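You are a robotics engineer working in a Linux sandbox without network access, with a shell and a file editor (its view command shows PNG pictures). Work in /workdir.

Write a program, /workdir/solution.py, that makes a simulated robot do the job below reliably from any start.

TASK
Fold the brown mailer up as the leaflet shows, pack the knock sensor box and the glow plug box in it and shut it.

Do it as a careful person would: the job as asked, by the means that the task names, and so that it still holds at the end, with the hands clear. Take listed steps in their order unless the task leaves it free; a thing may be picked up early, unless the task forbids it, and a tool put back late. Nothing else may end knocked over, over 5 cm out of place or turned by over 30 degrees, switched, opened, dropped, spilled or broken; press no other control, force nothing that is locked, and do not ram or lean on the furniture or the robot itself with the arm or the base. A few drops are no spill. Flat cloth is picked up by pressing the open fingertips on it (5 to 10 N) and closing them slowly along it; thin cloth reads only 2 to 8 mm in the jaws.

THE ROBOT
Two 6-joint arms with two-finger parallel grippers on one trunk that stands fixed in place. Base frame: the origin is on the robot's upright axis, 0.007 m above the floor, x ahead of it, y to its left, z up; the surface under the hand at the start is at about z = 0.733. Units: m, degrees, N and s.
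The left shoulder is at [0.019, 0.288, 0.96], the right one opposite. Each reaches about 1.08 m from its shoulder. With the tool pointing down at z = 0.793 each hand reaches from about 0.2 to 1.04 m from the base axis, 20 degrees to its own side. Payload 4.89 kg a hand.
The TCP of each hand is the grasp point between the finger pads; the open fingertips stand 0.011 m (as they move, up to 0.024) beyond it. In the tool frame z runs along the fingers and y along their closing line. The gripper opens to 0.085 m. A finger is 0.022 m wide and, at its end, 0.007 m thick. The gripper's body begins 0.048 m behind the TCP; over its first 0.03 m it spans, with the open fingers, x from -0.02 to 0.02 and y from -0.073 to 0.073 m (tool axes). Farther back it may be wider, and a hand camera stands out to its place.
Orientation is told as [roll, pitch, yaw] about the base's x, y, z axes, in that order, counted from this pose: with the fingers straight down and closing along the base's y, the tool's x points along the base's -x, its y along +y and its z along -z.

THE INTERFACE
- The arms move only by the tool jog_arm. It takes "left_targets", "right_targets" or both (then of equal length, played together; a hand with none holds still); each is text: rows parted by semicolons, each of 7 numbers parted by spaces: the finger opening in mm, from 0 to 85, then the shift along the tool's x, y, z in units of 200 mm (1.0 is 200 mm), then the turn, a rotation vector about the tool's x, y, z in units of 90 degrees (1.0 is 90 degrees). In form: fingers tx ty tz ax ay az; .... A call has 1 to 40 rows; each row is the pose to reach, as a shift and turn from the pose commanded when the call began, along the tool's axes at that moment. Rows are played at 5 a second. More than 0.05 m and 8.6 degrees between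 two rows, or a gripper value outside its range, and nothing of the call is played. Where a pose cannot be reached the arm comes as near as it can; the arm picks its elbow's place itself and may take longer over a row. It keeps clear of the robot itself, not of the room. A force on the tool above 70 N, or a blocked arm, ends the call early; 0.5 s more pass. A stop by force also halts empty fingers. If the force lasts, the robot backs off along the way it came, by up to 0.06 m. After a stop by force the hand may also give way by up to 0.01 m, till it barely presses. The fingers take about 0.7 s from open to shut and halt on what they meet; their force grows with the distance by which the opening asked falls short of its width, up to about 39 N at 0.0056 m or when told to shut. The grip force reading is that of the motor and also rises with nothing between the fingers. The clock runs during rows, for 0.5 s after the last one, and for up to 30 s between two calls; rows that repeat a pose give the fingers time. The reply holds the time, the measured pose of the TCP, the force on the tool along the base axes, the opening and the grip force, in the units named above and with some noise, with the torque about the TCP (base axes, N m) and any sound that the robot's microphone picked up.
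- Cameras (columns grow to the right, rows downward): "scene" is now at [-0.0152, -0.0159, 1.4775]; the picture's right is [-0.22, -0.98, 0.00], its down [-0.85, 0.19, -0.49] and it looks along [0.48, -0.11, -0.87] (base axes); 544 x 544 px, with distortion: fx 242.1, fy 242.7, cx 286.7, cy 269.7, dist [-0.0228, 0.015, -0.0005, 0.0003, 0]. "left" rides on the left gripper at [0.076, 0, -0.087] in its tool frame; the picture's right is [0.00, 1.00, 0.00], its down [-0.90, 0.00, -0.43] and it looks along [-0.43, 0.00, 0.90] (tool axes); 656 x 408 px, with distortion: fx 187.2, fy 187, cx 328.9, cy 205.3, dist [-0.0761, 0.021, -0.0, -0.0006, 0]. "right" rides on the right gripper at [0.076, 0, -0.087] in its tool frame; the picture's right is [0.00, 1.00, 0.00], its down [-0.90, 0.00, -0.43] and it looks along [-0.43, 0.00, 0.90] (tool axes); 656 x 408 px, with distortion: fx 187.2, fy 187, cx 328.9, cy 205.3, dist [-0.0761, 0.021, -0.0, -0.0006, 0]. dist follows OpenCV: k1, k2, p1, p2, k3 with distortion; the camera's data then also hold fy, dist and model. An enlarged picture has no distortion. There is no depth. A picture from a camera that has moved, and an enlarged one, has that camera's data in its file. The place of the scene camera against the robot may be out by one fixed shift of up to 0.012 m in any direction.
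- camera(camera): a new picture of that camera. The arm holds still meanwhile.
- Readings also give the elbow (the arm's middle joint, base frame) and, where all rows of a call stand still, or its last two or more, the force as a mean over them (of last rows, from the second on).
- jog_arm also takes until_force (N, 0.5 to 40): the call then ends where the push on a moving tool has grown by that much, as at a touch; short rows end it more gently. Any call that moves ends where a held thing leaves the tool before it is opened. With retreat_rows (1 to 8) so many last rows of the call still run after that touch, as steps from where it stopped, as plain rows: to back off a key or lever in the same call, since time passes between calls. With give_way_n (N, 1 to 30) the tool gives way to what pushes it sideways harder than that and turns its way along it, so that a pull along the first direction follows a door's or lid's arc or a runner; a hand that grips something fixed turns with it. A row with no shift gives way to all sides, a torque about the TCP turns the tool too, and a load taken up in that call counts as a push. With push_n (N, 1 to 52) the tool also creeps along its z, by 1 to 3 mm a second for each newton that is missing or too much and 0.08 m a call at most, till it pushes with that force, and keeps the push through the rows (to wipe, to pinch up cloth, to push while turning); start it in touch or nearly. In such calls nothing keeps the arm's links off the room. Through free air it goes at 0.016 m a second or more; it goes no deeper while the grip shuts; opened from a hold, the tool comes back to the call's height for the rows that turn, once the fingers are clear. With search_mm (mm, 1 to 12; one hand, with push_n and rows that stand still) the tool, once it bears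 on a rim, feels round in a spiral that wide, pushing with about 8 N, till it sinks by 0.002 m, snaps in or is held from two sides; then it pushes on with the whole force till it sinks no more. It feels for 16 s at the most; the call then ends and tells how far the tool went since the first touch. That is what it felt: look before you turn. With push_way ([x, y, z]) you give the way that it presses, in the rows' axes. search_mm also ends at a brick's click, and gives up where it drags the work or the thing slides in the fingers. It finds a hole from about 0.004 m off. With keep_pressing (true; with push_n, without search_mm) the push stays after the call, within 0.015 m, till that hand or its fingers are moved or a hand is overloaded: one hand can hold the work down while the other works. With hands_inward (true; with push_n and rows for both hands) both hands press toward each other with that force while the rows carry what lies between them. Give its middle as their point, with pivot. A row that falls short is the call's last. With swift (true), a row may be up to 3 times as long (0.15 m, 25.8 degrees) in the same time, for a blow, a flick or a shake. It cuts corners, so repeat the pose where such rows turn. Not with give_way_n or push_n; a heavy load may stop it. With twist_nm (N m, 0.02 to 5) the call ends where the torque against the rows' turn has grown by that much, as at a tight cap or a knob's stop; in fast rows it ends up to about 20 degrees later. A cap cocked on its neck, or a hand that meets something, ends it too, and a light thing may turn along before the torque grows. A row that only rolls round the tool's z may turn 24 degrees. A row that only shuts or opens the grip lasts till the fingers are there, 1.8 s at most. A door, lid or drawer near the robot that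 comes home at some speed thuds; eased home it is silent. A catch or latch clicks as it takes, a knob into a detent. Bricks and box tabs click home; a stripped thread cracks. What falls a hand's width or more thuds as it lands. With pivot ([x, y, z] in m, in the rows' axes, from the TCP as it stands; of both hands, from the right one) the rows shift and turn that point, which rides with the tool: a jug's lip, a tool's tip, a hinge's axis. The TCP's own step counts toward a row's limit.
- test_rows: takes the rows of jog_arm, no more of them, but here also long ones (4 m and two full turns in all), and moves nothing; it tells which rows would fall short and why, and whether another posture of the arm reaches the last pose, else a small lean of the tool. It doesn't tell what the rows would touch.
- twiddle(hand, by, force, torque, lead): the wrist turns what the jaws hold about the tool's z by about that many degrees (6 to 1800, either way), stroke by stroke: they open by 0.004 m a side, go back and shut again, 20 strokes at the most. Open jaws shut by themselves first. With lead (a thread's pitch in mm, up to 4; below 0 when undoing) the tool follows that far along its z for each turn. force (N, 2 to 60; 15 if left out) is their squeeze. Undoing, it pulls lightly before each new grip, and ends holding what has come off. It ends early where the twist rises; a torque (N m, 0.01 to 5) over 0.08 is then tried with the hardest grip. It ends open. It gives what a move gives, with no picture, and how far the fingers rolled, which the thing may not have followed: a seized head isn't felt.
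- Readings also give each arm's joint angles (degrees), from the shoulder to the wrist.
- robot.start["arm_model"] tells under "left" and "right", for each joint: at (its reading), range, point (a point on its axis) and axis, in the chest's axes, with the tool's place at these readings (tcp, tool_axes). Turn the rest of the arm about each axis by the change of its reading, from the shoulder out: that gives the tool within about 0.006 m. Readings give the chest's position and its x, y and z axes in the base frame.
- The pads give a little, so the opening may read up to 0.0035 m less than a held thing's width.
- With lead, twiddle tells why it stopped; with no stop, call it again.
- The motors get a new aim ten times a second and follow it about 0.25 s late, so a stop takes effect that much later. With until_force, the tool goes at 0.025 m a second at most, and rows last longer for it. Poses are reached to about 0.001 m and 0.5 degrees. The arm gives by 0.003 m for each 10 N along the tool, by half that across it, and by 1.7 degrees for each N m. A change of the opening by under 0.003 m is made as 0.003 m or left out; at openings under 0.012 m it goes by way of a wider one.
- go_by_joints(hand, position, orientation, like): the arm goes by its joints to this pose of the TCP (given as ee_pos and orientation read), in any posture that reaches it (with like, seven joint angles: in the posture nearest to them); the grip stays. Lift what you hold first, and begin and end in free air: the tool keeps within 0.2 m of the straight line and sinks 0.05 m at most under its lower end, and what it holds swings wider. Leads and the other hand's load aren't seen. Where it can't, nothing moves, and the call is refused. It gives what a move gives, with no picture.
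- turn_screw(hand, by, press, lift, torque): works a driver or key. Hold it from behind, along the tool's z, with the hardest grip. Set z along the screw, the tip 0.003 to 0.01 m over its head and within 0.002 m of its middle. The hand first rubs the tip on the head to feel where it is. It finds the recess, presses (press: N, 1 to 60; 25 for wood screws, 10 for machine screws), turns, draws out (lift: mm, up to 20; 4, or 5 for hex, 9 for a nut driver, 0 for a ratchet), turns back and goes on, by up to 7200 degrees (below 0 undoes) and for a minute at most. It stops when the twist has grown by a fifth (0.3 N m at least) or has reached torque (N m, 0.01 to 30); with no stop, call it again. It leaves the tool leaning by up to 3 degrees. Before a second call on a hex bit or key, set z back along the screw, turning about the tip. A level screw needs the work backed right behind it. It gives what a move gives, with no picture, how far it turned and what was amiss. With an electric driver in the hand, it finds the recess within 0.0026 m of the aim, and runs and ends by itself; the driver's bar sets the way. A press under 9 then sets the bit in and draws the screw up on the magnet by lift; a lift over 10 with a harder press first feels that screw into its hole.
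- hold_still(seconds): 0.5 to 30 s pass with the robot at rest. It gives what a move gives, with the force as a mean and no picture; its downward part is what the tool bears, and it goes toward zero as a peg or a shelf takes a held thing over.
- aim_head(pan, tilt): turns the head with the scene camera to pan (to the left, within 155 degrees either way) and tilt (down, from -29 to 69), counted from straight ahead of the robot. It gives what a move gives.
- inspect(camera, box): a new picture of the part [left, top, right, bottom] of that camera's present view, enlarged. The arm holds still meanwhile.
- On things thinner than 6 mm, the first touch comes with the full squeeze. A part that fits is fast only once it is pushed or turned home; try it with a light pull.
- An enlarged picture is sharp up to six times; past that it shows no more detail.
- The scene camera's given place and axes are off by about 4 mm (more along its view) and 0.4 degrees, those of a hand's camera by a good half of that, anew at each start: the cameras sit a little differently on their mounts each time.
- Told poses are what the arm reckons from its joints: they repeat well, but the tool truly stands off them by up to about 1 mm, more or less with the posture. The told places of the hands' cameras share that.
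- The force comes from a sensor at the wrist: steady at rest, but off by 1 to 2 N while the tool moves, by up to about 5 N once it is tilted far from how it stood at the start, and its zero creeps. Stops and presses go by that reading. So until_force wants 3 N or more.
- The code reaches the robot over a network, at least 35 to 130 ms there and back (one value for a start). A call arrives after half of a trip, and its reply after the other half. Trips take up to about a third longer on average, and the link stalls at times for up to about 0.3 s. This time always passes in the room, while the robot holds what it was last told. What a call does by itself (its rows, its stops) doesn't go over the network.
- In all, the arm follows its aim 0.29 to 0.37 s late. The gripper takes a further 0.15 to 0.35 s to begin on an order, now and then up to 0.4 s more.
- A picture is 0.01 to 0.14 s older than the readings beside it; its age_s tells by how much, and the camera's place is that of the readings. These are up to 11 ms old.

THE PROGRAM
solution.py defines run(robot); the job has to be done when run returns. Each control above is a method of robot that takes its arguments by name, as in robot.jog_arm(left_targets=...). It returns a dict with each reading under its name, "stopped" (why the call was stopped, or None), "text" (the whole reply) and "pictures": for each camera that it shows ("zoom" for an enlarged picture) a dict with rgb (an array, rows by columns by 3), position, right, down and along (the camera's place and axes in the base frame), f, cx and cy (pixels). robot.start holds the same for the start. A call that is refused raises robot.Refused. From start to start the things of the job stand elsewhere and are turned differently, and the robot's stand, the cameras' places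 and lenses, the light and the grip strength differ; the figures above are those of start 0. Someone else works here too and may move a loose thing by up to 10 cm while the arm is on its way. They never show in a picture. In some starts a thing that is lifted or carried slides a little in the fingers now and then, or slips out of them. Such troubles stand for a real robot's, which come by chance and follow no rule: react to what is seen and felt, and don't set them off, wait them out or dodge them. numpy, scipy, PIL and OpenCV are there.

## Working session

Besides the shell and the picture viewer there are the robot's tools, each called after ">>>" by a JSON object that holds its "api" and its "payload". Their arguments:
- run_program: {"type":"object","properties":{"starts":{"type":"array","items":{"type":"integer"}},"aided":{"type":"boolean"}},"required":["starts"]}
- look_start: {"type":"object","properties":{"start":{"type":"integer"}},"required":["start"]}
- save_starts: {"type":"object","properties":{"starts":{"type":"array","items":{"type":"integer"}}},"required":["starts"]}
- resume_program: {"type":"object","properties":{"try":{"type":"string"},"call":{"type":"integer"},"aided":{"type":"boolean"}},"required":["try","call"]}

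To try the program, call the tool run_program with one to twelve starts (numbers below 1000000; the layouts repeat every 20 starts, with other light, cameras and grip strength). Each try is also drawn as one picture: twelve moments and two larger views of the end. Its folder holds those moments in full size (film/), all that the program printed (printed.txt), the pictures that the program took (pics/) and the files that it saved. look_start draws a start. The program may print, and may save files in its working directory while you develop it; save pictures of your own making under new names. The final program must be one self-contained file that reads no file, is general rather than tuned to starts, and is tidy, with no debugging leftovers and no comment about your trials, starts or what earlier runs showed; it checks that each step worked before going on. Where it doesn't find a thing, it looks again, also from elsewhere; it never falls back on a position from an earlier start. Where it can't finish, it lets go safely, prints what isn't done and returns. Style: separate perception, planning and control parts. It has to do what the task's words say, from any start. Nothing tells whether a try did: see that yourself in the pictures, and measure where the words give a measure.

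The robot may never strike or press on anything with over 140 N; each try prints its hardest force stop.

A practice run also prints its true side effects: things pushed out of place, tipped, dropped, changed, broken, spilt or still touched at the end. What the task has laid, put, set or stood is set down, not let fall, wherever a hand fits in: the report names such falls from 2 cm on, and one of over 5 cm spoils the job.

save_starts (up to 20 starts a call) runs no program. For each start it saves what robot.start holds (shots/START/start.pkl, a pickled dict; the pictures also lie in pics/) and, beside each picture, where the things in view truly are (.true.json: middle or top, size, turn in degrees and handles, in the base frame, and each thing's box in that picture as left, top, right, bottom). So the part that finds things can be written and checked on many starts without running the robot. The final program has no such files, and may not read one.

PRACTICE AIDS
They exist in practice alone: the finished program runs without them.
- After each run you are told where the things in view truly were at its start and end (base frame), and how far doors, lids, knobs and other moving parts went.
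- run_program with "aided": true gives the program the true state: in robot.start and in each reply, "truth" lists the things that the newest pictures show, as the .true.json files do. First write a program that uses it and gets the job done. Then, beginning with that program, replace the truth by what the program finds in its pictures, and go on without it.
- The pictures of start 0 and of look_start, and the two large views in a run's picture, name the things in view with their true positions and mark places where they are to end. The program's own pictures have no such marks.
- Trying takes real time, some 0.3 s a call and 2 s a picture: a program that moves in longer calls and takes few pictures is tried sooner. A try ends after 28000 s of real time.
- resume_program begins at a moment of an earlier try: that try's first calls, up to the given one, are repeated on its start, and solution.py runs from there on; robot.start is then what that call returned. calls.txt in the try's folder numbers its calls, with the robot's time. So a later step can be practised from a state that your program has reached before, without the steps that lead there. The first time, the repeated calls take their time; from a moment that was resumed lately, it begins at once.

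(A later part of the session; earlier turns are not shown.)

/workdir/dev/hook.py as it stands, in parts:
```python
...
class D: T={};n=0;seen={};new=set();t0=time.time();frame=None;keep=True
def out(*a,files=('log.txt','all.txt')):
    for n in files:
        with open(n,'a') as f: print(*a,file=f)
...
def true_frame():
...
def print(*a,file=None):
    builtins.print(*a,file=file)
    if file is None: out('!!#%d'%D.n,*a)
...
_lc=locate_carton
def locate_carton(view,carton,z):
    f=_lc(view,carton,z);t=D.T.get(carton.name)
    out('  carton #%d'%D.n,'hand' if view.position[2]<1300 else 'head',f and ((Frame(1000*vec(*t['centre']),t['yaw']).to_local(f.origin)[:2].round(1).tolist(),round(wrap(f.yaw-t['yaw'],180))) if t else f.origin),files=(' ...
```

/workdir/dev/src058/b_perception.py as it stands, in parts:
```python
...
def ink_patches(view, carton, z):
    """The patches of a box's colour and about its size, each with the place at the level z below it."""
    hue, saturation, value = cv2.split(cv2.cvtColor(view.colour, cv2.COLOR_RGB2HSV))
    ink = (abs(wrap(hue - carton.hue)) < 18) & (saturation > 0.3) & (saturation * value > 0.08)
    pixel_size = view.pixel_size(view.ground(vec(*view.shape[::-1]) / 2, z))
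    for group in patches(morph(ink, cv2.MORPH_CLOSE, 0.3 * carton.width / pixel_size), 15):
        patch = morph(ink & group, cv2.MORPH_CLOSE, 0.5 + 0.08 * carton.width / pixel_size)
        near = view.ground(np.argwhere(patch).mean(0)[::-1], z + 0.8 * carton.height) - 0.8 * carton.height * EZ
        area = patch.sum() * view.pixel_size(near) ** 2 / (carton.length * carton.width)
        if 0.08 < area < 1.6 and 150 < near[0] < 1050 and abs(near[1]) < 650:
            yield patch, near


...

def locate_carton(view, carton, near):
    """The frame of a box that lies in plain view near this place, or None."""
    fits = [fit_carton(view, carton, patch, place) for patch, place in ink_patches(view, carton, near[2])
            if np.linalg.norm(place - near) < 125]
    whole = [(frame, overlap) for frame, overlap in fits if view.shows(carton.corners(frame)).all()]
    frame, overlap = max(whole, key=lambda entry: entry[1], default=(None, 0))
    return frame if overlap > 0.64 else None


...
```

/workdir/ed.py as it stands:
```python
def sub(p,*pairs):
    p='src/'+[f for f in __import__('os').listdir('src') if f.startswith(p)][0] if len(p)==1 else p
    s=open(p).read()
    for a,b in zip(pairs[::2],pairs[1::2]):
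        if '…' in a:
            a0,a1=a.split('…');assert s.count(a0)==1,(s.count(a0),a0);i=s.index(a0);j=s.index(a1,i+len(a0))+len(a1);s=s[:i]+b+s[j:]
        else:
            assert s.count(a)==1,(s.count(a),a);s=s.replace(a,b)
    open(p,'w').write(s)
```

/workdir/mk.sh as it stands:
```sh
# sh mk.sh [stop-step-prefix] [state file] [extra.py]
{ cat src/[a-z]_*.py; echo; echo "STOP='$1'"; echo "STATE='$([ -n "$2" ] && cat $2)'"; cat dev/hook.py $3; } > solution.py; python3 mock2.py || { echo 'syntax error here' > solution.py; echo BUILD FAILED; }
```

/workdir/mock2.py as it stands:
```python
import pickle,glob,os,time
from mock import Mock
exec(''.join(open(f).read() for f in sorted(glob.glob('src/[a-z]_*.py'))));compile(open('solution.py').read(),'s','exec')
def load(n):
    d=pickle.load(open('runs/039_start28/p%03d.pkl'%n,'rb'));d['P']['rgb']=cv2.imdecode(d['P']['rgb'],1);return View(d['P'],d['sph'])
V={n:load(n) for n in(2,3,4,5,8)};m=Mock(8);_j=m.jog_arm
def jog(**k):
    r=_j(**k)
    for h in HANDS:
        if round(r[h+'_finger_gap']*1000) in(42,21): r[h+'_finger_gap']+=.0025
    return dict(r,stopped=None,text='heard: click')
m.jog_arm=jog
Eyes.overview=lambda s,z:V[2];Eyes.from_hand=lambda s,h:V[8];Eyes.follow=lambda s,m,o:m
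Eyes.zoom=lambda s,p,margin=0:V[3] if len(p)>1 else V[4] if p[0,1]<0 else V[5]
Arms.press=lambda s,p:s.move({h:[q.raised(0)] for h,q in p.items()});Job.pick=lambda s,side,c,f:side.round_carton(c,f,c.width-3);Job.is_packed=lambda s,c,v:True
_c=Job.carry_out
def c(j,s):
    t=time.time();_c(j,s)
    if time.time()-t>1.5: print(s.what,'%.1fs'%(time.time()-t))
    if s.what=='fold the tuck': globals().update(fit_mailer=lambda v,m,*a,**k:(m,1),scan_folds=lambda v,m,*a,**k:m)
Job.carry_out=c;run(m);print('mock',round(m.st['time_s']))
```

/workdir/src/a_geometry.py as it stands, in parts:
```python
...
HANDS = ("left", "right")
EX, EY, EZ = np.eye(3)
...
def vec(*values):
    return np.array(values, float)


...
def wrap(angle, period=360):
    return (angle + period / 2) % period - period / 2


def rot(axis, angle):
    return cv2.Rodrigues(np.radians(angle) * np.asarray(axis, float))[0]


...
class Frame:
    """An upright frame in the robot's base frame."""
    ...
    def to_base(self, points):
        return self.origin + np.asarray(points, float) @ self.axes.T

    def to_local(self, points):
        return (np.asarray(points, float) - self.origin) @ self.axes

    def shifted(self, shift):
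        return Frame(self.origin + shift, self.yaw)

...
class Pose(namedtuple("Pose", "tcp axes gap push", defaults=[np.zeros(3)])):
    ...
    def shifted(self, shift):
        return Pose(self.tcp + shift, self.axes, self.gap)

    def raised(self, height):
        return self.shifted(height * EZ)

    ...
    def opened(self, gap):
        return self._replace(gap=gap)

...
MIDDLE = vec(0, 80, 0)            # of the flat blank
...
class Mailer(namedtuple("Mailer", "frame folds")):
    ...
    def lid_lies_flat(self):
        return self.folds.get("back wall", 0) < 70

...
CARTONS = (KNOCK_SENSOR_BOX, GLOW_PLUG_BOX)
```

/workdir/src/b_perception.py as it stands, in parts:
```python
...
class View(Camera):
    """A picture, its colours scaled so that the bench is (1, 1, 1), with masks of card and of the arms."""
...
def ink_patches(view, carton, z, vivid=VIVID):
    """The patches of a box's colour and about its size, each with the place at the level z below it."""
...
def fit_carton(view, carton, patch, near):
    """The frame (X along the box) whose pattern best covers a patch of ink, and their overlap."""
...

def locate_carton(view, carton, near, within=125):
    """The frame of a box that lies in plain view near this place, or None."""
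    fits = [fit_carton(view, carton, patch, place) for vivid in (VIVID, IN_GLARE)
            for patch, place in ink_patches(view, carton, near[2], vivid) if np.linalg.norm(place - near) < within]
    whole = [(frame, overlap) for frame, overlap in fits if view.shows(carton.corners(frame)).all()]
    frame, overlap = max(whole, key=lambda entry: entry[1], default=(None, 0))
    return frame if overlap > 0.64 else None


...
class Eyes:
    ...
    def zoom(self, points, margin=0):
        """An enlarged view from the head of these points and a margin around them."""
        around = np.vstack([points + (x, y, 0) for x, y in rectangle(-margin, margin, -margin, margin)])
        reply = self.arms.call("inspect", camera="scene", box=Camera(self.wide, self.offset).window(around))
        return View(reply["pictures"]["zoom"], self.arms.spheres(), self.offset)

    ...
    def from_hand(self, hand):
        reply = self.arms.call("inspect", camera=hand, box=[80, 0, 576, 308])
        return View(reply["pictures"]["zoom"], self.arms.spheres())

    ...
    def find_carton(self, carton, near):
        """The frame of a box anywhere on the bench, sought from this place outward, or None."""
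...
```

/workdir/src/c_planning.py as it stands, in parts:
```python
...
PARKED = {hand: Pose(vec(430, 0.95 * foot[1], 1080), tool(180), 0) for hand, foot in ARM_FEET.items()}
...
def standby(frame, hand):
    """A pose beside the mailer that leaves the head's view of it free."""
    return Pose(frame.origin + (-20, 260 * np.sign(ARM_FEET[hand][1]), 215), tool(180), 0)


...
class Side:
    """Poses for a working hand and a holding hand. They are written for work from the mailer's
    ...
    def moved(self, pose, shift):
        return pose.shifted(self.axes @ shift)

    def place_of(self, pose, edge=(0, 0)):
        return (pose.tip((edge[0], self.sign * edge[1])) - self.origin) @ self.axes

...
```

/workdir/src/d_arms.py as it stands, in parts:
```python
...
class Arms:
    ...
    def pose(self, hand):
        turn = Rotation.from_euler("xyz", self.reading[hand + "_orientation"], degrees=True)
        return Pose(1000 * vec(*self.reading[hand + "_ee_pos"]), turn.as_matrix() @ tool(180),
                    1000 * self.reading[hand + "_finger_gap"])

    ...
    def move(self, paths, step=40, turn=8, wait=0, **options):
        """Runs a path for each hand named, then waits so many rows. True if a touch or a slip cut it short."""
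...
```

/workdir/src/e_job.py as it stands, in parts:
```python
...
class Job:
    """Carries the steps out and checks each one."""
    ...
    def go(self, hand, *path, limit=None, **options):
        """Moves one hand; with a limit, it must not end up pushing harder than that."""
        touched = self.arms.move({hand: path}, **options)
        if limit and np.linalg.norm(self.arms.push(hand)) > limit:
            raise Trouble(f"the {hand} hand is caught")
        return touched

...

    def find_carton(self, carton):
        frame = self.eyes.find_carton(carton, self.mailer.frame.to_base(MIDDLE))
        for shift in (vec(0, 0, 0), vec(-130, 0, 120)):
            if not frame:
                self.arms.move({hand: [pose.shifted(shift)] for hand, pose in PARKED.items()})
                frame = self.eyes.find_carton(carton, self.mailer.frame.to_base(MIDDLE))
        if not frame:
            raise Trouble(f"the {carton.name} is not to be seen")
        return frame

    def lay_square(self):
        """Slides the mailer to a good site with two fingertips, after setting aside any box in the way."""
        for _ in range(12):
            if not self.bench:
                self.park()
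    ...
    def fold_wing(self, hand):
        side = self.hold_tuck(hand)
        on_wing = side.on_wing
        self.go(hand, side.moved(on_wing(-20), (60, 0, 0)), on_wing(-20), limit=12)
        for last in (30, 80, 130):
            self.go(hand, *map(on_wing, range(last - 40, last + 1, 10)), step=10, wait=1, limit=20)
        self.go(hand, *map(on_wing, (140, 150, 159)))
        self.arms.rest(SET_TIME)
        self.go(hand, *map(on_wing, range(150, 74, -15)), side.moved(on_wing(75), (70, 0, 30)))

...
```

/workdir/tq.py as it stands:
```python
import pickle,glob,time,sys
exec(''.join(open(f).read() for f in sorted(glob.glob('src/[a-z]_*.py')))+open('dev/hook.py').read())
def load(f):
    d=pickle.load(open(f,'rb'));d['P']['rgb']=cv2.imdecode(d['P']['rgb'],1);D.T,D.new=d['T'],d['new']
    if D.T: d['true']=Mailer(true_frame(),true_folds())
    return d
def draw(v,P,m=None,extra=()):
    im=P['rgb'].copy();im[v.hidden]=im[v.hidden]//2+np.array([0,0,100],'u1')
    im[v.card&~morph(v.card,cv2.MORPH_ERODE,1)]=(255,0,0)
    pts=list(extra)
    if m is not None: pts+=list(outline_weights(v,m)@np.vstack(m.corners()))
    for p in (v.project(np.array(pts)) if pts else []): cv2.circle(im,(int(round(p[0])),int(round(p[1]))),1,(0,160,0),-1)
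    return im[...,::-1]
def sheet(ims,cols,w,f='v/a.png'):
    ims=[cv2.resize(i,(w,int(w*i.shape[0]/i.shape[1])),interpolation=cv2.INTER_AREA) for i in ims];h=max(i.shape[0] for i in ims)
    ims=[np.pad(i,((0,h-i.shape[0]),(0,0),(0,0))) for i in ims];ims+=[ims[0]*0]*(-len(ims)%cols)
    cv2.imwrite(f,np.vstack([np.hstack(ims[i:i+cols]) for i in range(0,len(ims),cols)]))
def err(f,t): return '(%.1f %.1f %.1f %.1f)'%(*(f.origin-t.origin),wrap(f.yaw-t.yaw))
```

```bash
cd /workdir && grep -l "slipped out" runs/*/printed.txt; for d in $(grep -l "slipped out" runs/*/all.txt); do echo == $d; grep -B9 "slipped out" $d | cut -c1-190; done; echo; for s in 103 107; do echo $s; grep -n "" runs/058_start$s/printed.txt; done; cat runs/0[45][0-9]_*/printed.txt | grep "^Trying" | sed 's/[0-9]\+/N/g' | cut -c1-130| sort | uniq -c | sort -rn | head -30
```

```text
runs/047_start30/printed.txt
runs/047_start47/printed.txt
runs/049_start44/printed.txt
runs/056_start80/printed.txt
runs/056_start84/printed.txt
runs/058_start103/printed.txt
runs/058_start107/printed.txt
== runs/047_start30/all.txt
  release #235 L(-259 -20 188.8)
  look #236 q0.93 (0.1 -0.1 -0.9|0.2)
  pick #239 R(300 -48 119.5)
  pick #241 R(301 -49 29.5)
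  pick #242 R(301 -48 9.4)
  pick #243 R(301 -48 3.8)g44.8
  carry #244 R(300 -49 31.6)g44.8
   >> #245 ['stopped in row 4 (right hand): the held thing left the tool; the commanded pose is now the measured ']
  carry #246 R(225 -49 41.2)g42.2
!!#246 Trying to pack the knock sensor box: the knock sensor box slipped out.
== runs/047_start47/all.txt
  park #18
  stand_by #24 L(-173 196 190.5) R(139 -218 191.0)
  pick #25 L(-239 120 123.3)g49.2
  pick #27 L(-239 119 32.9)g49.2
  pick #28 L(-239 119 13.5)g49.2
  pick #29 L(-239 119 10.7)g23.6
  carry #30 L(-238 120 37.9)g23.6
   >> #31 ['stopped in row 4 (left hand): the held thing left the tool; the commanded pose is now the measured o']
  carry #32 L(-290 174 42.5)g21.2 R(139 -218 190.0)
!!#32 Trying to lay the blank square: the glow plug box slipped out.
== runs/049_start44/all.txt
  release #224 L(-258 -22 189.3)
  look #225 q0.92 (0.3 -0.4 -0.2|0.5) fw 102/89
  pick #228 R(282 12 120.0)
  pick #230 R(282 12 30.7)
  pick #231 R(282 12 10.6)
  pick #232 R(282 12 4.8)g44.4
  carry #233 R(282 12 32.1)g44.4
   >> #234 ['stopped in row 3 (right hand): the held thing left the tool; the commanded pose is now the measured ']
  carry #235 R(225 12 41.8)g41.6
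!!#235 Trying to pack the knock sensor box: the knock sensor box slipped out.
== runs/056_start80/all.txt
  carton #21 head ([3.4, -2.1], 0)
  stand_by #23 L(-84 -247 191.5) R(117 233 192.1)F(-1 -1 2)
  sight #24 R(141 268 120.6)
  carton #25 hand ([-2.5, 0.2], 0)
  pick #26 R(141 266 31.1)
  pick #27 R(141 266 11.1)
  pick #28 R(141 267 5.5)g44.5
   >> #29 ['stopped in row 2 (right hand): the held thing left the tool; the commanded pose is now the measured ']
  carry #30 R(142 266 32.3)g42.2
!!#30 Trying to lay the blank square: the knock sensor box slipped out.
== runs/056_start84/all.txt
  sight #256 L(-345 37 122.6)g48.7
  carton #257 hand None
  carton #258 head ([-2.1, -1.2], 1)
  pick #259 L(-345 36 32.9)g48.7
  pick #260 L(-345 36 13.0)g48.7
  pick #261 L(-345 36 9.3)g23.5
  carry #262 L(-344 36 37.2)g23.5
   >> #263 ['stopped in row 5 (left hand): the held thing left the tool; the commanded pose is now the measured o']
  carry #264 L(-225 37 41.5)g20.8
!!#264 Trying to pack the glow plug box: the glow plug box slipped out.

103
1:Trying to roll the right inner wall over: stopped in row 3 (left hand): the force on the tool passed its limit at 70 N (the readings are from after the stop); the commanded pose is now the measured one.
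2:Trying to pack the knock sensor box: the knock sensor box slipped out.
3:Trying to pack the knock sensor box: the knock sensor box is not between the fingers.
4:Trying to pack the knock sensor box: the knock sensor box is not to be seen.
5:Trying to pack the knock sensor box: the knock sensor box is not to be seen.
6:Trying to pack the knock sensor box: the knock sensor box is not to be seen.
7:Stopped: 5 tries to pack the knock sensor box failed. Not done: pack the knock sensor box; pack the glow plug box; fold the right wing in; fold the left wing in; fold the tuck; shut the lid.
107
1:Trying to lay the blank square: the glow plug box slipped out.
2:The mailer is folded, packed and shut.
      9 Trying to lift the right outer wall: the right hand has no card between its fingers.
      8 Trying to fold the right wing in: the left hand has no card between its fingers.
      8 Trying to fold the right front ear in: a pose is out of reach.
      6 Trying to pack the knock sensor box: a finger came down on the knock sensor box.
      5 Trying to lay the blank square: a pose is out of reach.
      4 Trying to lift the left outer wall: stopped in row N (right hand): the force on the tool passed its limit at N N (the readings are
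      4 Trying to lift the left outer wall: stopped in row N (left hand): the force on the tool passed its limit at N N (the readings are 
      3 Trying to roll the left inner wall over: the arm stopped: stopped in row N (left hand): the force on the tool passed its limit at 
      3 Trying to pack the knock sensor box: the knock sensor box slipped out.
      3 Trying to pack the knock sensor box: the knock sensor box is not to be seen.
      3 Trying to pack the knock sensor box: the knock sensor box is not between the fingers.
      3 Trying to lift the left outer wall: the left hand has no card between its fingers.
      3 Trying to lift the front wall: stopped in row N (left hand): the force on the tool passed its limit at N N (the readings are from 
      3 Trying to fold the back wall up: a pose is out of reach.
      2 Trying to pack the glow plug box: the glow plug box is not where it was.
      2 Trying to pack the glow plug box: the glow plug box is not between the fingers.
      2 Trying to lift the front wall: stopped in row N (right hand): the force on the tool passed its limit at N N (the readings are from
      2 Trying to lay the blank square: the glow plug box slipped out.
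      2 Trying to fold the back wall up: the mailer has moved.
      1 Trying to roll the right inner wall over: stopped in row N (left hand): the force on the tool passed its limit at N N (the reading
      1 Trying to roll the left inner wall over: jog_arm was refused: row N steps farther than a row can; nothing moved.
      1 Trying to pack the glow plug box: the glow plug box slipped out.
      1 Trying to lift the tuck: stopped in row N (right hand): the force on the tool passed its limit at N N (the readings are from after
      1 Trying to lift the right outer wall: stopped in row N (right hand): the force on the tool passed its limit at N N (the readings ar
      1 Trying to lay the blank square: the knock sensor box slipped out.
      1 Trying to lay the blank square: the knock sensor box is not between the fingers.
      1 Trying to lay the blank square: a finger came down on the knock sensor box.
```

```bash
cd /workdir && cp dev/src058/b_perception.py src/b_perception.py && python3 - <<'E'
from ed import sub
sub('b','(saturation > 0.3) &','(saturation > 0.17) &',
 'def locate_carton(view, carton, near):','def locate_carton(view, carton, near, within=125):',
 'np.linalg.norm(place - near) < 125]','np.linalg.norm(place - near) < within]',
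 'overlap > 0.64','overlap > 0.7')
sub('e','''    def find_carton(self, carton):…        if not frame:
            raise''','''    def find_carton(self, carton):
        """Seeks a box from the head, then with the arms out of its way, then from each hand."""
        near = self.mailer.frame.to_base(MIDDLE)
        frame = self.eyes.find_carton(carton, near)
        for shift in (vec(0, 0, 0), vec(-130, 0, 120)):
            if not frame:
                self.arms.move({hand: [pose.shifted(shift)] for hand, pose in PARKED.items()})
                frame = self.eyes.find_carton(carton, near)
        for hand in HANDS:
            if not frame:
                self.go(hand, standby(self.mailer.frame, hand), wait=2)
                frame = locate_carton(self.eyes.from_hand(hand), carton, near, within=600)
        if not frame:
            raise''','(140, 150, 159)','(140, 150, 160)')
E
cat multi.py; cat al.sh; grep -n "pack\|wing" runs/056_start83/log.txt; ls runs/056_start83/state*| tr '\n' ' '
cat > tc4.py <<'E'
from tq import *
ims=[]
for dd in sorted(glob.glob('runs/056_*')):
    for f in sorted(glob.glob(dd+'/p[0-9]*.pkl')):
        d=pickle.load(open(f,'rb'))
        if d['cam']=='scene' or not d['T']: continue
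        d=load(f);F=d['true'].frame;z=F.origin[2]+2.3
        if d['true'].folds.get('lid',0)>10: continue
        v=None;o=[]
        for k,c in enumerate(CARTONS):
            t=d['T'].get(c.name);q=1000*vec(*t['centre'])
            if abs(F.to_local(q)[:2]).max()>70: continue
            v=v or View(d['P'],d['sph'])
            fits=[fit_carton(v,c,p,n) for p,n in ink_patches(v,c,z) if np.linalg.norm(n-q)<125]
            fr,ov=max(fits,key=lambda e:e[1]);o+=[k,F.to_local(q)[:2].round().tolist(),Frame(q,t['yaw']).to_local(fr.origin)[:2].round().tolist(),round(ov,2)]
        if v: print(f[5:],o);ims.append(d['P']['rgb'][...,::-1])
sheet(ims[:6],3,520)
E
python3 tc4.py
```

```text
# python3 multi.py state1 state2 ... > dev/ms.py : lets one build resume several tries
import sys,pickle,zlib,base64
print('STATES=%r'%[open(f).read() for f in sys.argv[1:]])
print('''
_ji=Job.__init__
def _mj(j,robot):
    global STATE
    def d(S):
        st=pickle.loads(zlib.decompress(base64.b64decode(S)))
        return sum(np.linalg.norm(st['aim'][h][0][:2]-1000*vec(*robot.start[h+'_ee_pos'][:2])) for h in HANDS)
    if robot.start['time_s']: STATE=min(STATES,key=d)
    _ji(j,robot)
Job.__init__=_mj
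''')
# sh al.sh [run dir or N-th last] [sed range]
d=${1:-1}; [ -d "$d" ] || d=$(ls -d runs/*|tail -$d|head -1); echo $d; sed 's/  */ /g' $d/all.txt | sed -n "${2:-p}" | grep -v -E "^ (stand_by|release|park) #[0-9]+( [LR]\([-0-9. ]*\))*$" | sed "s,stopped in row.*held thing.*,left," | cut -c1-170
25:#245 pack knock sensor box t560  q0.92 (-0.6 0.6 0.1|-0.2)
26:#267 pack glow plug box t588  q0.93 (-0.7 0.5 0.1|-0.2)
27:#287 fold right wing in t633 =102 q1.00 (-0.9 0.9 0.1|-0.2)
28:#308 fold left wing in t687 =102 q0.98 (-0.5 0.4 0.1|-0.1)
31:!!#370 The mailer is folded, packed and shut.
runs/056_start83/state001 runs/056_start83/state011 runs/056_start83/state016 runs/056_start83/state051 runs/056_start83/state064 runs/056_start83/state070 runs/056_start83/state086 runs/056_start83/state093 runs/056_start83/state112 runs/056_start83/state117 runs/056_start83/state131 runs/056_start83/state140 runs/056_start83/state156 runs/056_start83/state165 runs/056_start83/state173 runs/056_start83/state180 runs/056_start83/state194 runs/056_start83/state210 runs/056_start83/state217 runs/056_start83/state245 runs/056_start83/state267 runs/056_start83/state287 runs/056_start83/state308 runs/056_start83/state332 runs/056_start83/state343 056_start71/p310.pkl [0, [-1.0, 14.0], [-2.0, 0.0], np.float64(0.75)]
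056_start71/p317.pkl [0, [-1.0, 14.0], [16.0, 2.0], np.float64(0.71)]
056_start71/p330.pkl [0, [-1.0, 14.0], [5.0, -0.0], np.float64(0.64), 1, [-0.0, -22.0], [-3.0, -1.0], np.float64(0.88)]
056_start80/p290.pkl [0, [4.0, 17.0], [-0.0, -1.0], np.float64(0.85)]Traceback (most recent call last):
  File "/workdir/tc4.py", line 15, in <module>
    fr,ov=max(fits,key=lambda e:e[1]);o+=[k,F.to_local(q)[:2].round().tolist(),Frame(q,t['yaw']).to_local(fr.origin)[:2].round().tolist(),round(ov,2)]
          ~~~^^^^^^^^^^^^^^^^^^^^^^^^
ValueError: max() iterable argument is empty
```

View /workdir/v/a.png

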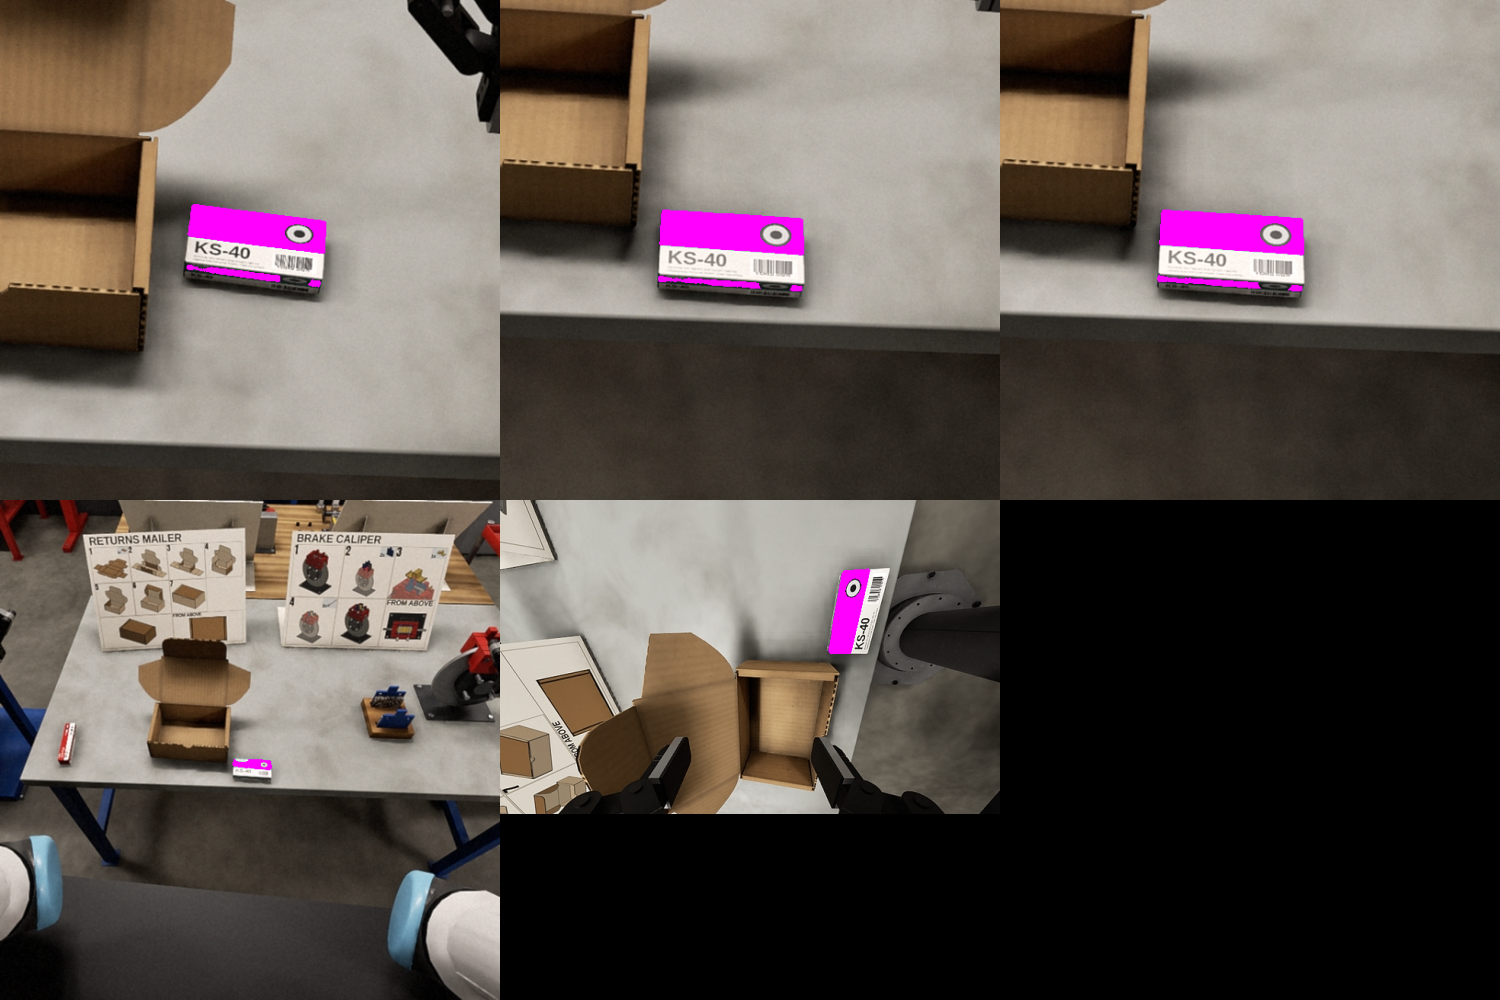

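```bash
cd /workdir && python3 - <<'E'
from ed import sub
sub('tc4.py',"            fr,ov=","            if not fits: continue\n            fr,ov=","round(ov,2)","round(float(ov),2)","        if v: print","        if v and np.linalg.norm((v.position-F.origin)[:2])<150: print")
E
python3 tc4.py
```

```text
056_start71/p310.pkl [0, [-1.0, 14.0], [-2.0, 0.0], 0.75]
056_start71/p330.pkl [0, [-1.0, 14.0], [5.0, -0.0], 0.64, 1, [-0.0, -22.0], [-3.0, -1.0], 0.88]
056_start80/p290.pkl [0, [4.0, 17.0], [-0.0, -1.0], 0.85]
056_start80/p311.pkl [0, [4.0, 17.0], [-0.0, 21.0], 0.81, 1, [5.0, -22.0], [2.0, 10.0], 0.85]
056_start81/p262.pkl [0, [-2.0, 15.0], [-2.0, 0.0], 0.76]
056_start81/p282.pkl [0, [-2.0, 16.0], [7.0, -1.0], 0.61, 1, [-2.0, -25.0], [-0.0, 11.0], 0.86]
056_start82/p302.pkl [0, [3.0, 18.0], [-5.0, -0.0], 0.67]
056_start82/p322.pkl [0, [3.0, 17.0], [3.0, -6.0], 0.77, 1, [2.0, -24.0], [-1.0, 5.0], 0.83]
056_start83/p265.pkl [0, [-2.0, 16.0], [-4.0, -0.0], 0.8]
056_start83/p285.pkl [0, [-2.0, 16.0], [4.0, 0.0], 0.81, 1, [-4.0, -22.0], [3.0, 11.0], 0.89]
056_start84/p250.pkl [0, [2.0, 17.0], [-4.0, 1.0], 0.72]
056_start84/p285.pkl [0, [2.0, 17.0], [3.0, -5.0], 0.76, 1, [-1.0, -24.0], [-2.0, 16.0], 0.92]
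056_start85/p306.pkl [0, [5.0, 15.0], [2.0, -2.0], 0.85]
056_start85/p354.pkl [0, [5.0, 14.0], [-3.0, 23.0], 0.8, 1, [2.0, -25.0], [-3.0, 3.0], 0.82]
056_start86/p266.pkl [0, [-0.0, 17.0], [2.0, 1.0], 0.84]
056_start86/p286.pkl [0, [-0.0, 17.0], [2.0, 22.0], 0.8, 1, [-2.0, -23.0], [-0.0, 12.0], 0.9]
056_start87/p266.pkl [0, [7.0, 16.0], [6.0, -1.0], 0.85]
056_start87/p286.pkl [0, [7.0, 16.0], [-3.0, 3.0], 0.82, 1, [3.0, -22.0], [1.0, -3.0], 0.91]
056_start88/p294.pkl [0, [1.0, 14.0], [-2.0, 1.0], 0.77]
056_start88/p314.pkl [0, [1.0, 14.0], [-0.0, -1.0], 0.6, 1, [1.0, -22.0], [-4.0, 1.0], 0.9]
```

View /workdir/v/a.png

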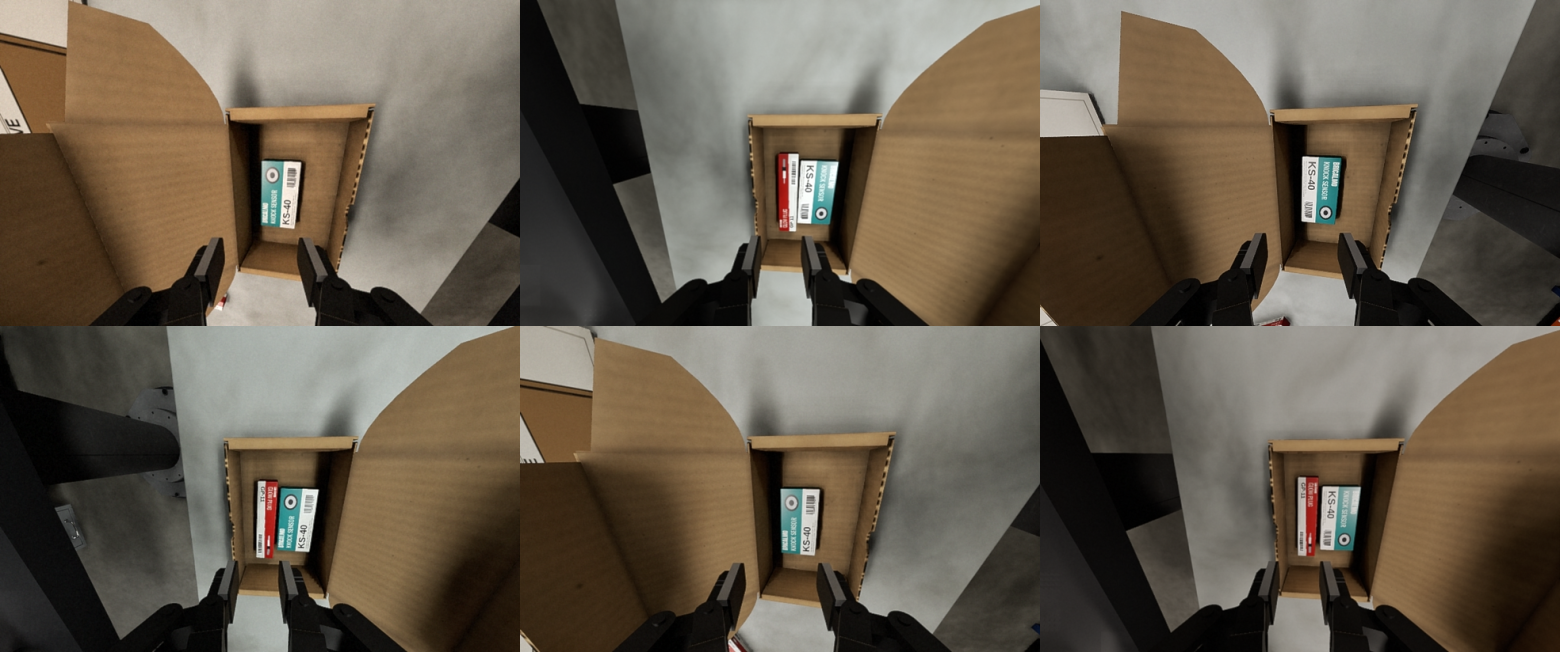

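```bash
cd /workdir && cat > dev/slip.py <<'E'

_go=Job.go
def go(j,hand,*path,**k):
    if sys._getframe(1).f_code.co_name=='carry' and len(path)==1 and not j.mailer.lid_lies_flat():
        side=Side(j.mailer,hand);p=path[0];pl=side.place_of(p);key=int(p.gap<30)
        if abs(pl[0])<3 and pl[2]>95 and key in SLIPS:
            x,turn=SLIPS.pop(key);q=side.moved(p,(x,0,0));q=q._replace(axes=rot(EZ,turn)@q.axes)
            _go(j,hand,q,*[q.opened(p.gap+12)]*5,q.opened(p.gap+12).raised(25),q.raised(25),step=25,wait=4);where();return True
    return _go(j,hand,*path,**k)
Job.go=go
def where():
    D.job.eyes.zoom(D.job.mailer.frame.origin[None],170);F=true_frame()
    for c in CARTONS:
        t=D.T[c.name];out('   box',c.name[:4],F.to_local(1000*vec(*t['centre'])),'yaw',round(wrap(t['yaw']-F.yaw,180)),'tilt',t.get('tilt'))
E
cat > slip.sh <<'E'
# sh slip.sh stop state 'SLIPS dict'
{ echo "SLIPS=$3"; cat dev/slip.py; } > dev/slip_.py; sh mk.sh "$1" $2 dev/slip_.py
E
sh slip.sh "fold the right wing" runs/056_start83/state245 '{0:(65,0),1:(70,0)}'
```

```text
The mailer is folded, packed and shut.
mock 597
```

>>> {"api": "resume_program", "payload": {"try": "056_start83", "call": 245, "aided": true}}

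```text
start 83: the program crashed; ended at 608 s after 70 calls; force stops 0; side effects: return knock sensor was dropped, not set down; knock sensor box was let fall 6 cm into its place; glow plug box was let fall 5 cm into its place; picture: runs/059_start83/film.png
truly, at the start (base frame, m): brown mailer middle [0.533, 0.097, 0.744], turned -52.0 degrees; knock sensor box middle [0.542, -0.254, 0.751], turned -136.0 degrees; brown mailer inside top [0.536, 0.1, 0.745], turned -52.0 degrees; glow plug box middle [0.482, 0.349, 0.753], turned 38.0 degrees; brown mailer left lid wing middle [0.609, 0.284, 0.744], turned to 0.0 degrees (shut 90.0, open 0.0); brown mailer left back ear middle [0.534, 0.237, 0.744], turned to 0.0 degrees (shut 90.0, open 0.0); brown mailer left inner wall middle [0.417, 0.246, 0.744], turned to 0.0 degrees (shut 90.0, open 0.0); brown mailer left wall top middle [0.438, 0.219, 0.744], turned to 0.0 degrees (shut 90.0, open 0.0); brown mailer left outer wall middle [0.459, 0.192, 0.744], turned to -0.0 degrees (shut 90.0, open 0.0); brown mailer lid middle [0.67, 0.205, 0.744], turned to -0.0 degrees (shut 90.0, open 0.0); caliper pad middle [0.649, -0.373, 0.79], turned 93.0 degrees; caliper pad middle [0.585, -0.376, 0.79], turned -87.0 degrees; brown mailer back wall middle [0.602, 0.152, 0.744], turned to -0.0 degrees (shut 90.0, open 0.0); brown mailer tuck flap middle [0.736, 0.256, 0.744], turned to -0.0 degrees (shut 90.0, open 0.0); pad holder middle [0.617, -0.375, 0.754], turned -87.0 degrees; brown mailer right inner wall middle [0.649, -0.052, 0.744], turned to 0.0 degrees (shut 90.0, open 0.0)
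truly, at the end (base frame, m): brown mailer middle [0.515, 0.098, 0.744], turned -87.0 degrees; knock sensor box middle [0.534, 0.04, 0.786], turned -87.0 degrees; brown mailer inside top [0.519, 0.098, 0.745], turned -87.0 degrees; glow plug box middle [0.486, 0.157, 0.795], turned -88.0 degrees; brown mailer left lid wing middle [0.602, 0.202, 0.85], turned to 0.0 degrees (shut 90.0, open 0.0); brown mailer left wall top middle [0.511, 0.183, 0.807], turned to 90.8 degrees (shut 90.0, open 0.0); brown mailer left outer wall middle [0.511, 0.186, 0.776], turned to 89.6 degrees (shut 90.0, open 0.0); brown mailer left front ear middle [0.479, 0.181, 0.774], turned to 89.5 degrees (shut 90.0, open 0.0); brown mailer left inner wall middle [0.511, 0.179, 0.776], turned to 88.5 degrees (shut 90.0, open 0.0); brown mailer left back ear middle [0.543, 0.184, 0.774], turned to 89.5 degrees (shut 90.0, open 0.0); brown mailer tuck flap middle [0.639, 0.103, 0.92], turned to 41.7 degrees (shut 90.0, open 0.0); brown mailer lid middle [0.606, 0.102, 0.85], turned to -38.3 degrees (shut 90.0, open 0.0); brown mailer front wall middle [0.458, 0.095, 0.775], turned to 89.5 degrees (shut 90.0, open 0.0); brown mailer back wall middle [0.572, 0.1, 0.775], turned to 89.4 degrees (shut 90.0, open 0.0); brown mailer right wall top middle [0.519, 0.012, 0.807], turned to 92.2 degrees (shut 90.0, open 0.0); brown mailer right inner wall middle [0.519, 0.016, 0.776], turned to 87.2 degrees (shut 90.0, open 0.0)
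truly, parts that move: brown mailer left lid wing turns from 90 (shut) to 0 (open) degrees: 0 at the start, -1.8 to 1 on the way, 0 at the end; brown mailer left back ear turns from 90 (shut) to 0 (open) degrees: 0 at the start, -78.8 to 147.6 on the way, 89.5 at the end; brown mailer left inner wall turns from 90 (shut) to 0 (open) degrees: 0 at the start, 0 to 136.7 on the way, 88.5 at the end; brown mailer left wall top turns from 90 (shut) to 0 (open) degrees: 0 at the start, -3.1 to 91.9 on the way, 90.8 at the end; brown mailer left outer wall turns from 90 (shut) to 0 (open) degrees: -0 at the start, -0 to 90.4 on the way, 89.6 at the end; brown mailer lid turns from 90 (shut) to 0 (open) degrees: -0 at the start, -76.7 to 7.1 on the way, -38.3 at the end; brown mailer back wall turns from 90 (shut) to 0 (open) degrees: -0 at the start, -0 to 122.3 on the way, 89.4 at the end; brown mailer tuck flap turns from 90 (shut) to 0 (open) degrees: -0 at the start, -0.1 to 89.7 on the way, 41.7 at the end
Trying to pack the knock sensor box: the knock sensor box slipped out.
Trying to pack the glow plug box: the glow plug box slipped out.
Traceback (most recent call last):
  File "solution.py", line 1595, in run
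    job.carry_out(steps[0])
    ~~~~~~~~~~~~~^^^^^^^^^^
  File "solution.py", line 1692, in carry_out
    out('>',step.what,files=('all.txt',));n=D.n;_carry_out(j,step)
                                                ~~~~~~~~~~^^^^^^^^
  File "solution.py", line 1087, in carry_out
    step.action()
    ~~~~~~~~~~~^^
  File "solution.py", line 1352, in pack
    frame = self.find_carton(carton)
  File "solution.py", line 1230, in find_carton
    frame = locate_carton(self.eyes.from_hand(hand), carton, near, within=600)
TypeError: locate_carton() got an unexpected keyword argument 'within'
```

```bash
cd /workdir && python3 - <<'E'
from ed import sub
sub('dev/hook.py','def locate_carton(view,carton,z):\n    f=_lc(view,carton,z)','def locate_carton(view,carton,z,**k):\n    f=_lc(view,carton,z,**k)')
E
grep "box \|!!" runs/059_start83/log.txt; cat > shw.py <<'E'
from tq import *
dd=sorted(glob.glob('runs/*'))[-1] if len(sys.argv)<3 else sys.argv[2];ims=[]
for f in sorted(glob.glob(dd+'/p[0-9]*.pkl')):
    d=load(f)
    if sys.argv[1]=='hand' and d['cam']=='scene' or sys.argv[1]!='hand' and f[-7:-4] not in sys.argv[1]: continue
    im=d['P']['rgb'][...,::-1].copy();cv2.putText(im,f[-7:-4],(10,40),0,1.2,(0,0,255),2);ims.append(im)
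sheet(ims,3,480)
E
python3 shw.py hand
```

```text
   box knoc [58.4 16.7 44. ] yaw 0 tilt 58
   box glow [-294.3  -32.9   11. ] yaw -84 tilt 0
!!#263 Trying to pack the knock sensor box: the knock sensor box slipped out.
#246 pack knock sensor box t566  q0.92 (-0.4 0.2 0.1|-0.3)
   box knoc [58.5 16.5 44. ] yaw 0 tilt 58
   box glow [-60.5 -26.2  53. ] yaw -1 tilt 57
!!#288 Trying to pack the glow plug box: the glow plug box slipped out.
```

View /workdir/v/a.png

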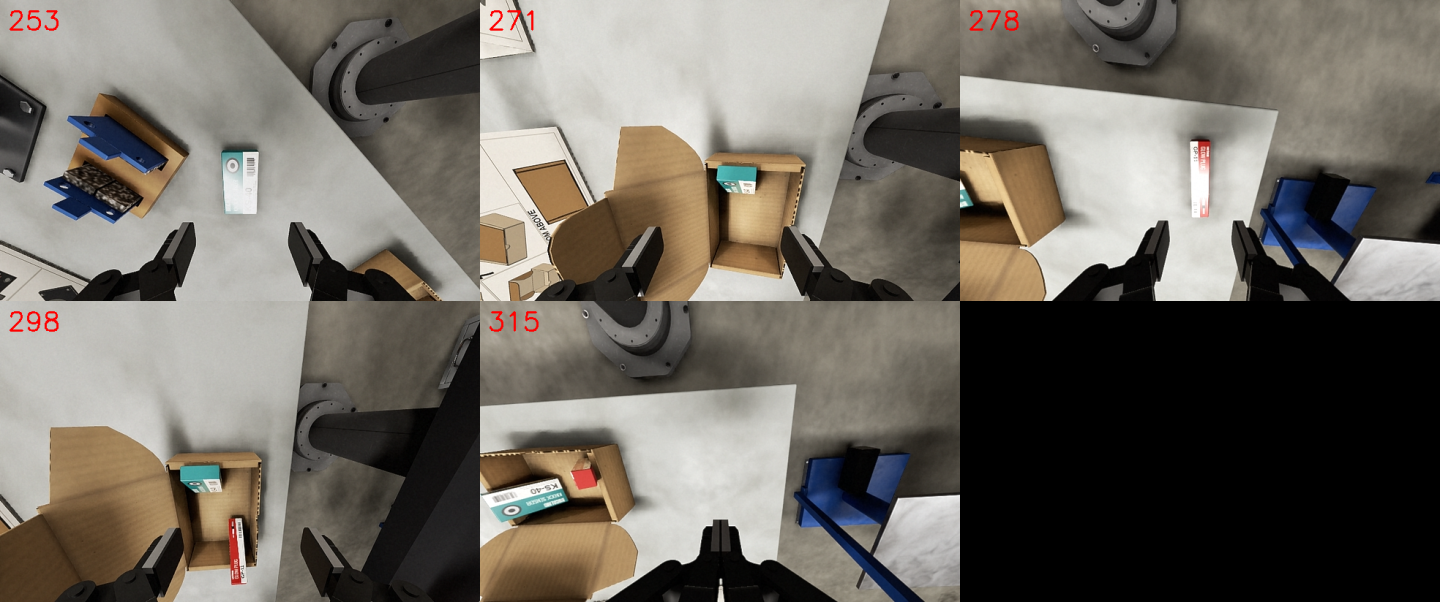

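```bash
cd /workdir; sh mk.sh; cat src/[a-z]_*.py > solution.py; python3 -c "import solution"; sed -n '268,280p' runs/058_start103/calls.txt | tr '\n' ';'
```

```text
The mailer is folded, packed and shut.
mock 597
268 530.8 s jog_arm;269 533.3 s jog_arm;270 536.6 s jog_arm;271 536.7 s inspect;272 537.0 s inspect;273 537.4 s inspect;274 537.5 s inspect;275 540.9 s jog_arm;276 541.0 s inspect;277 542.4 s jog_arm;278 543.8 s jog_arm;279 546.3 s jog_arm;280 548.6 s jog_arm;
```

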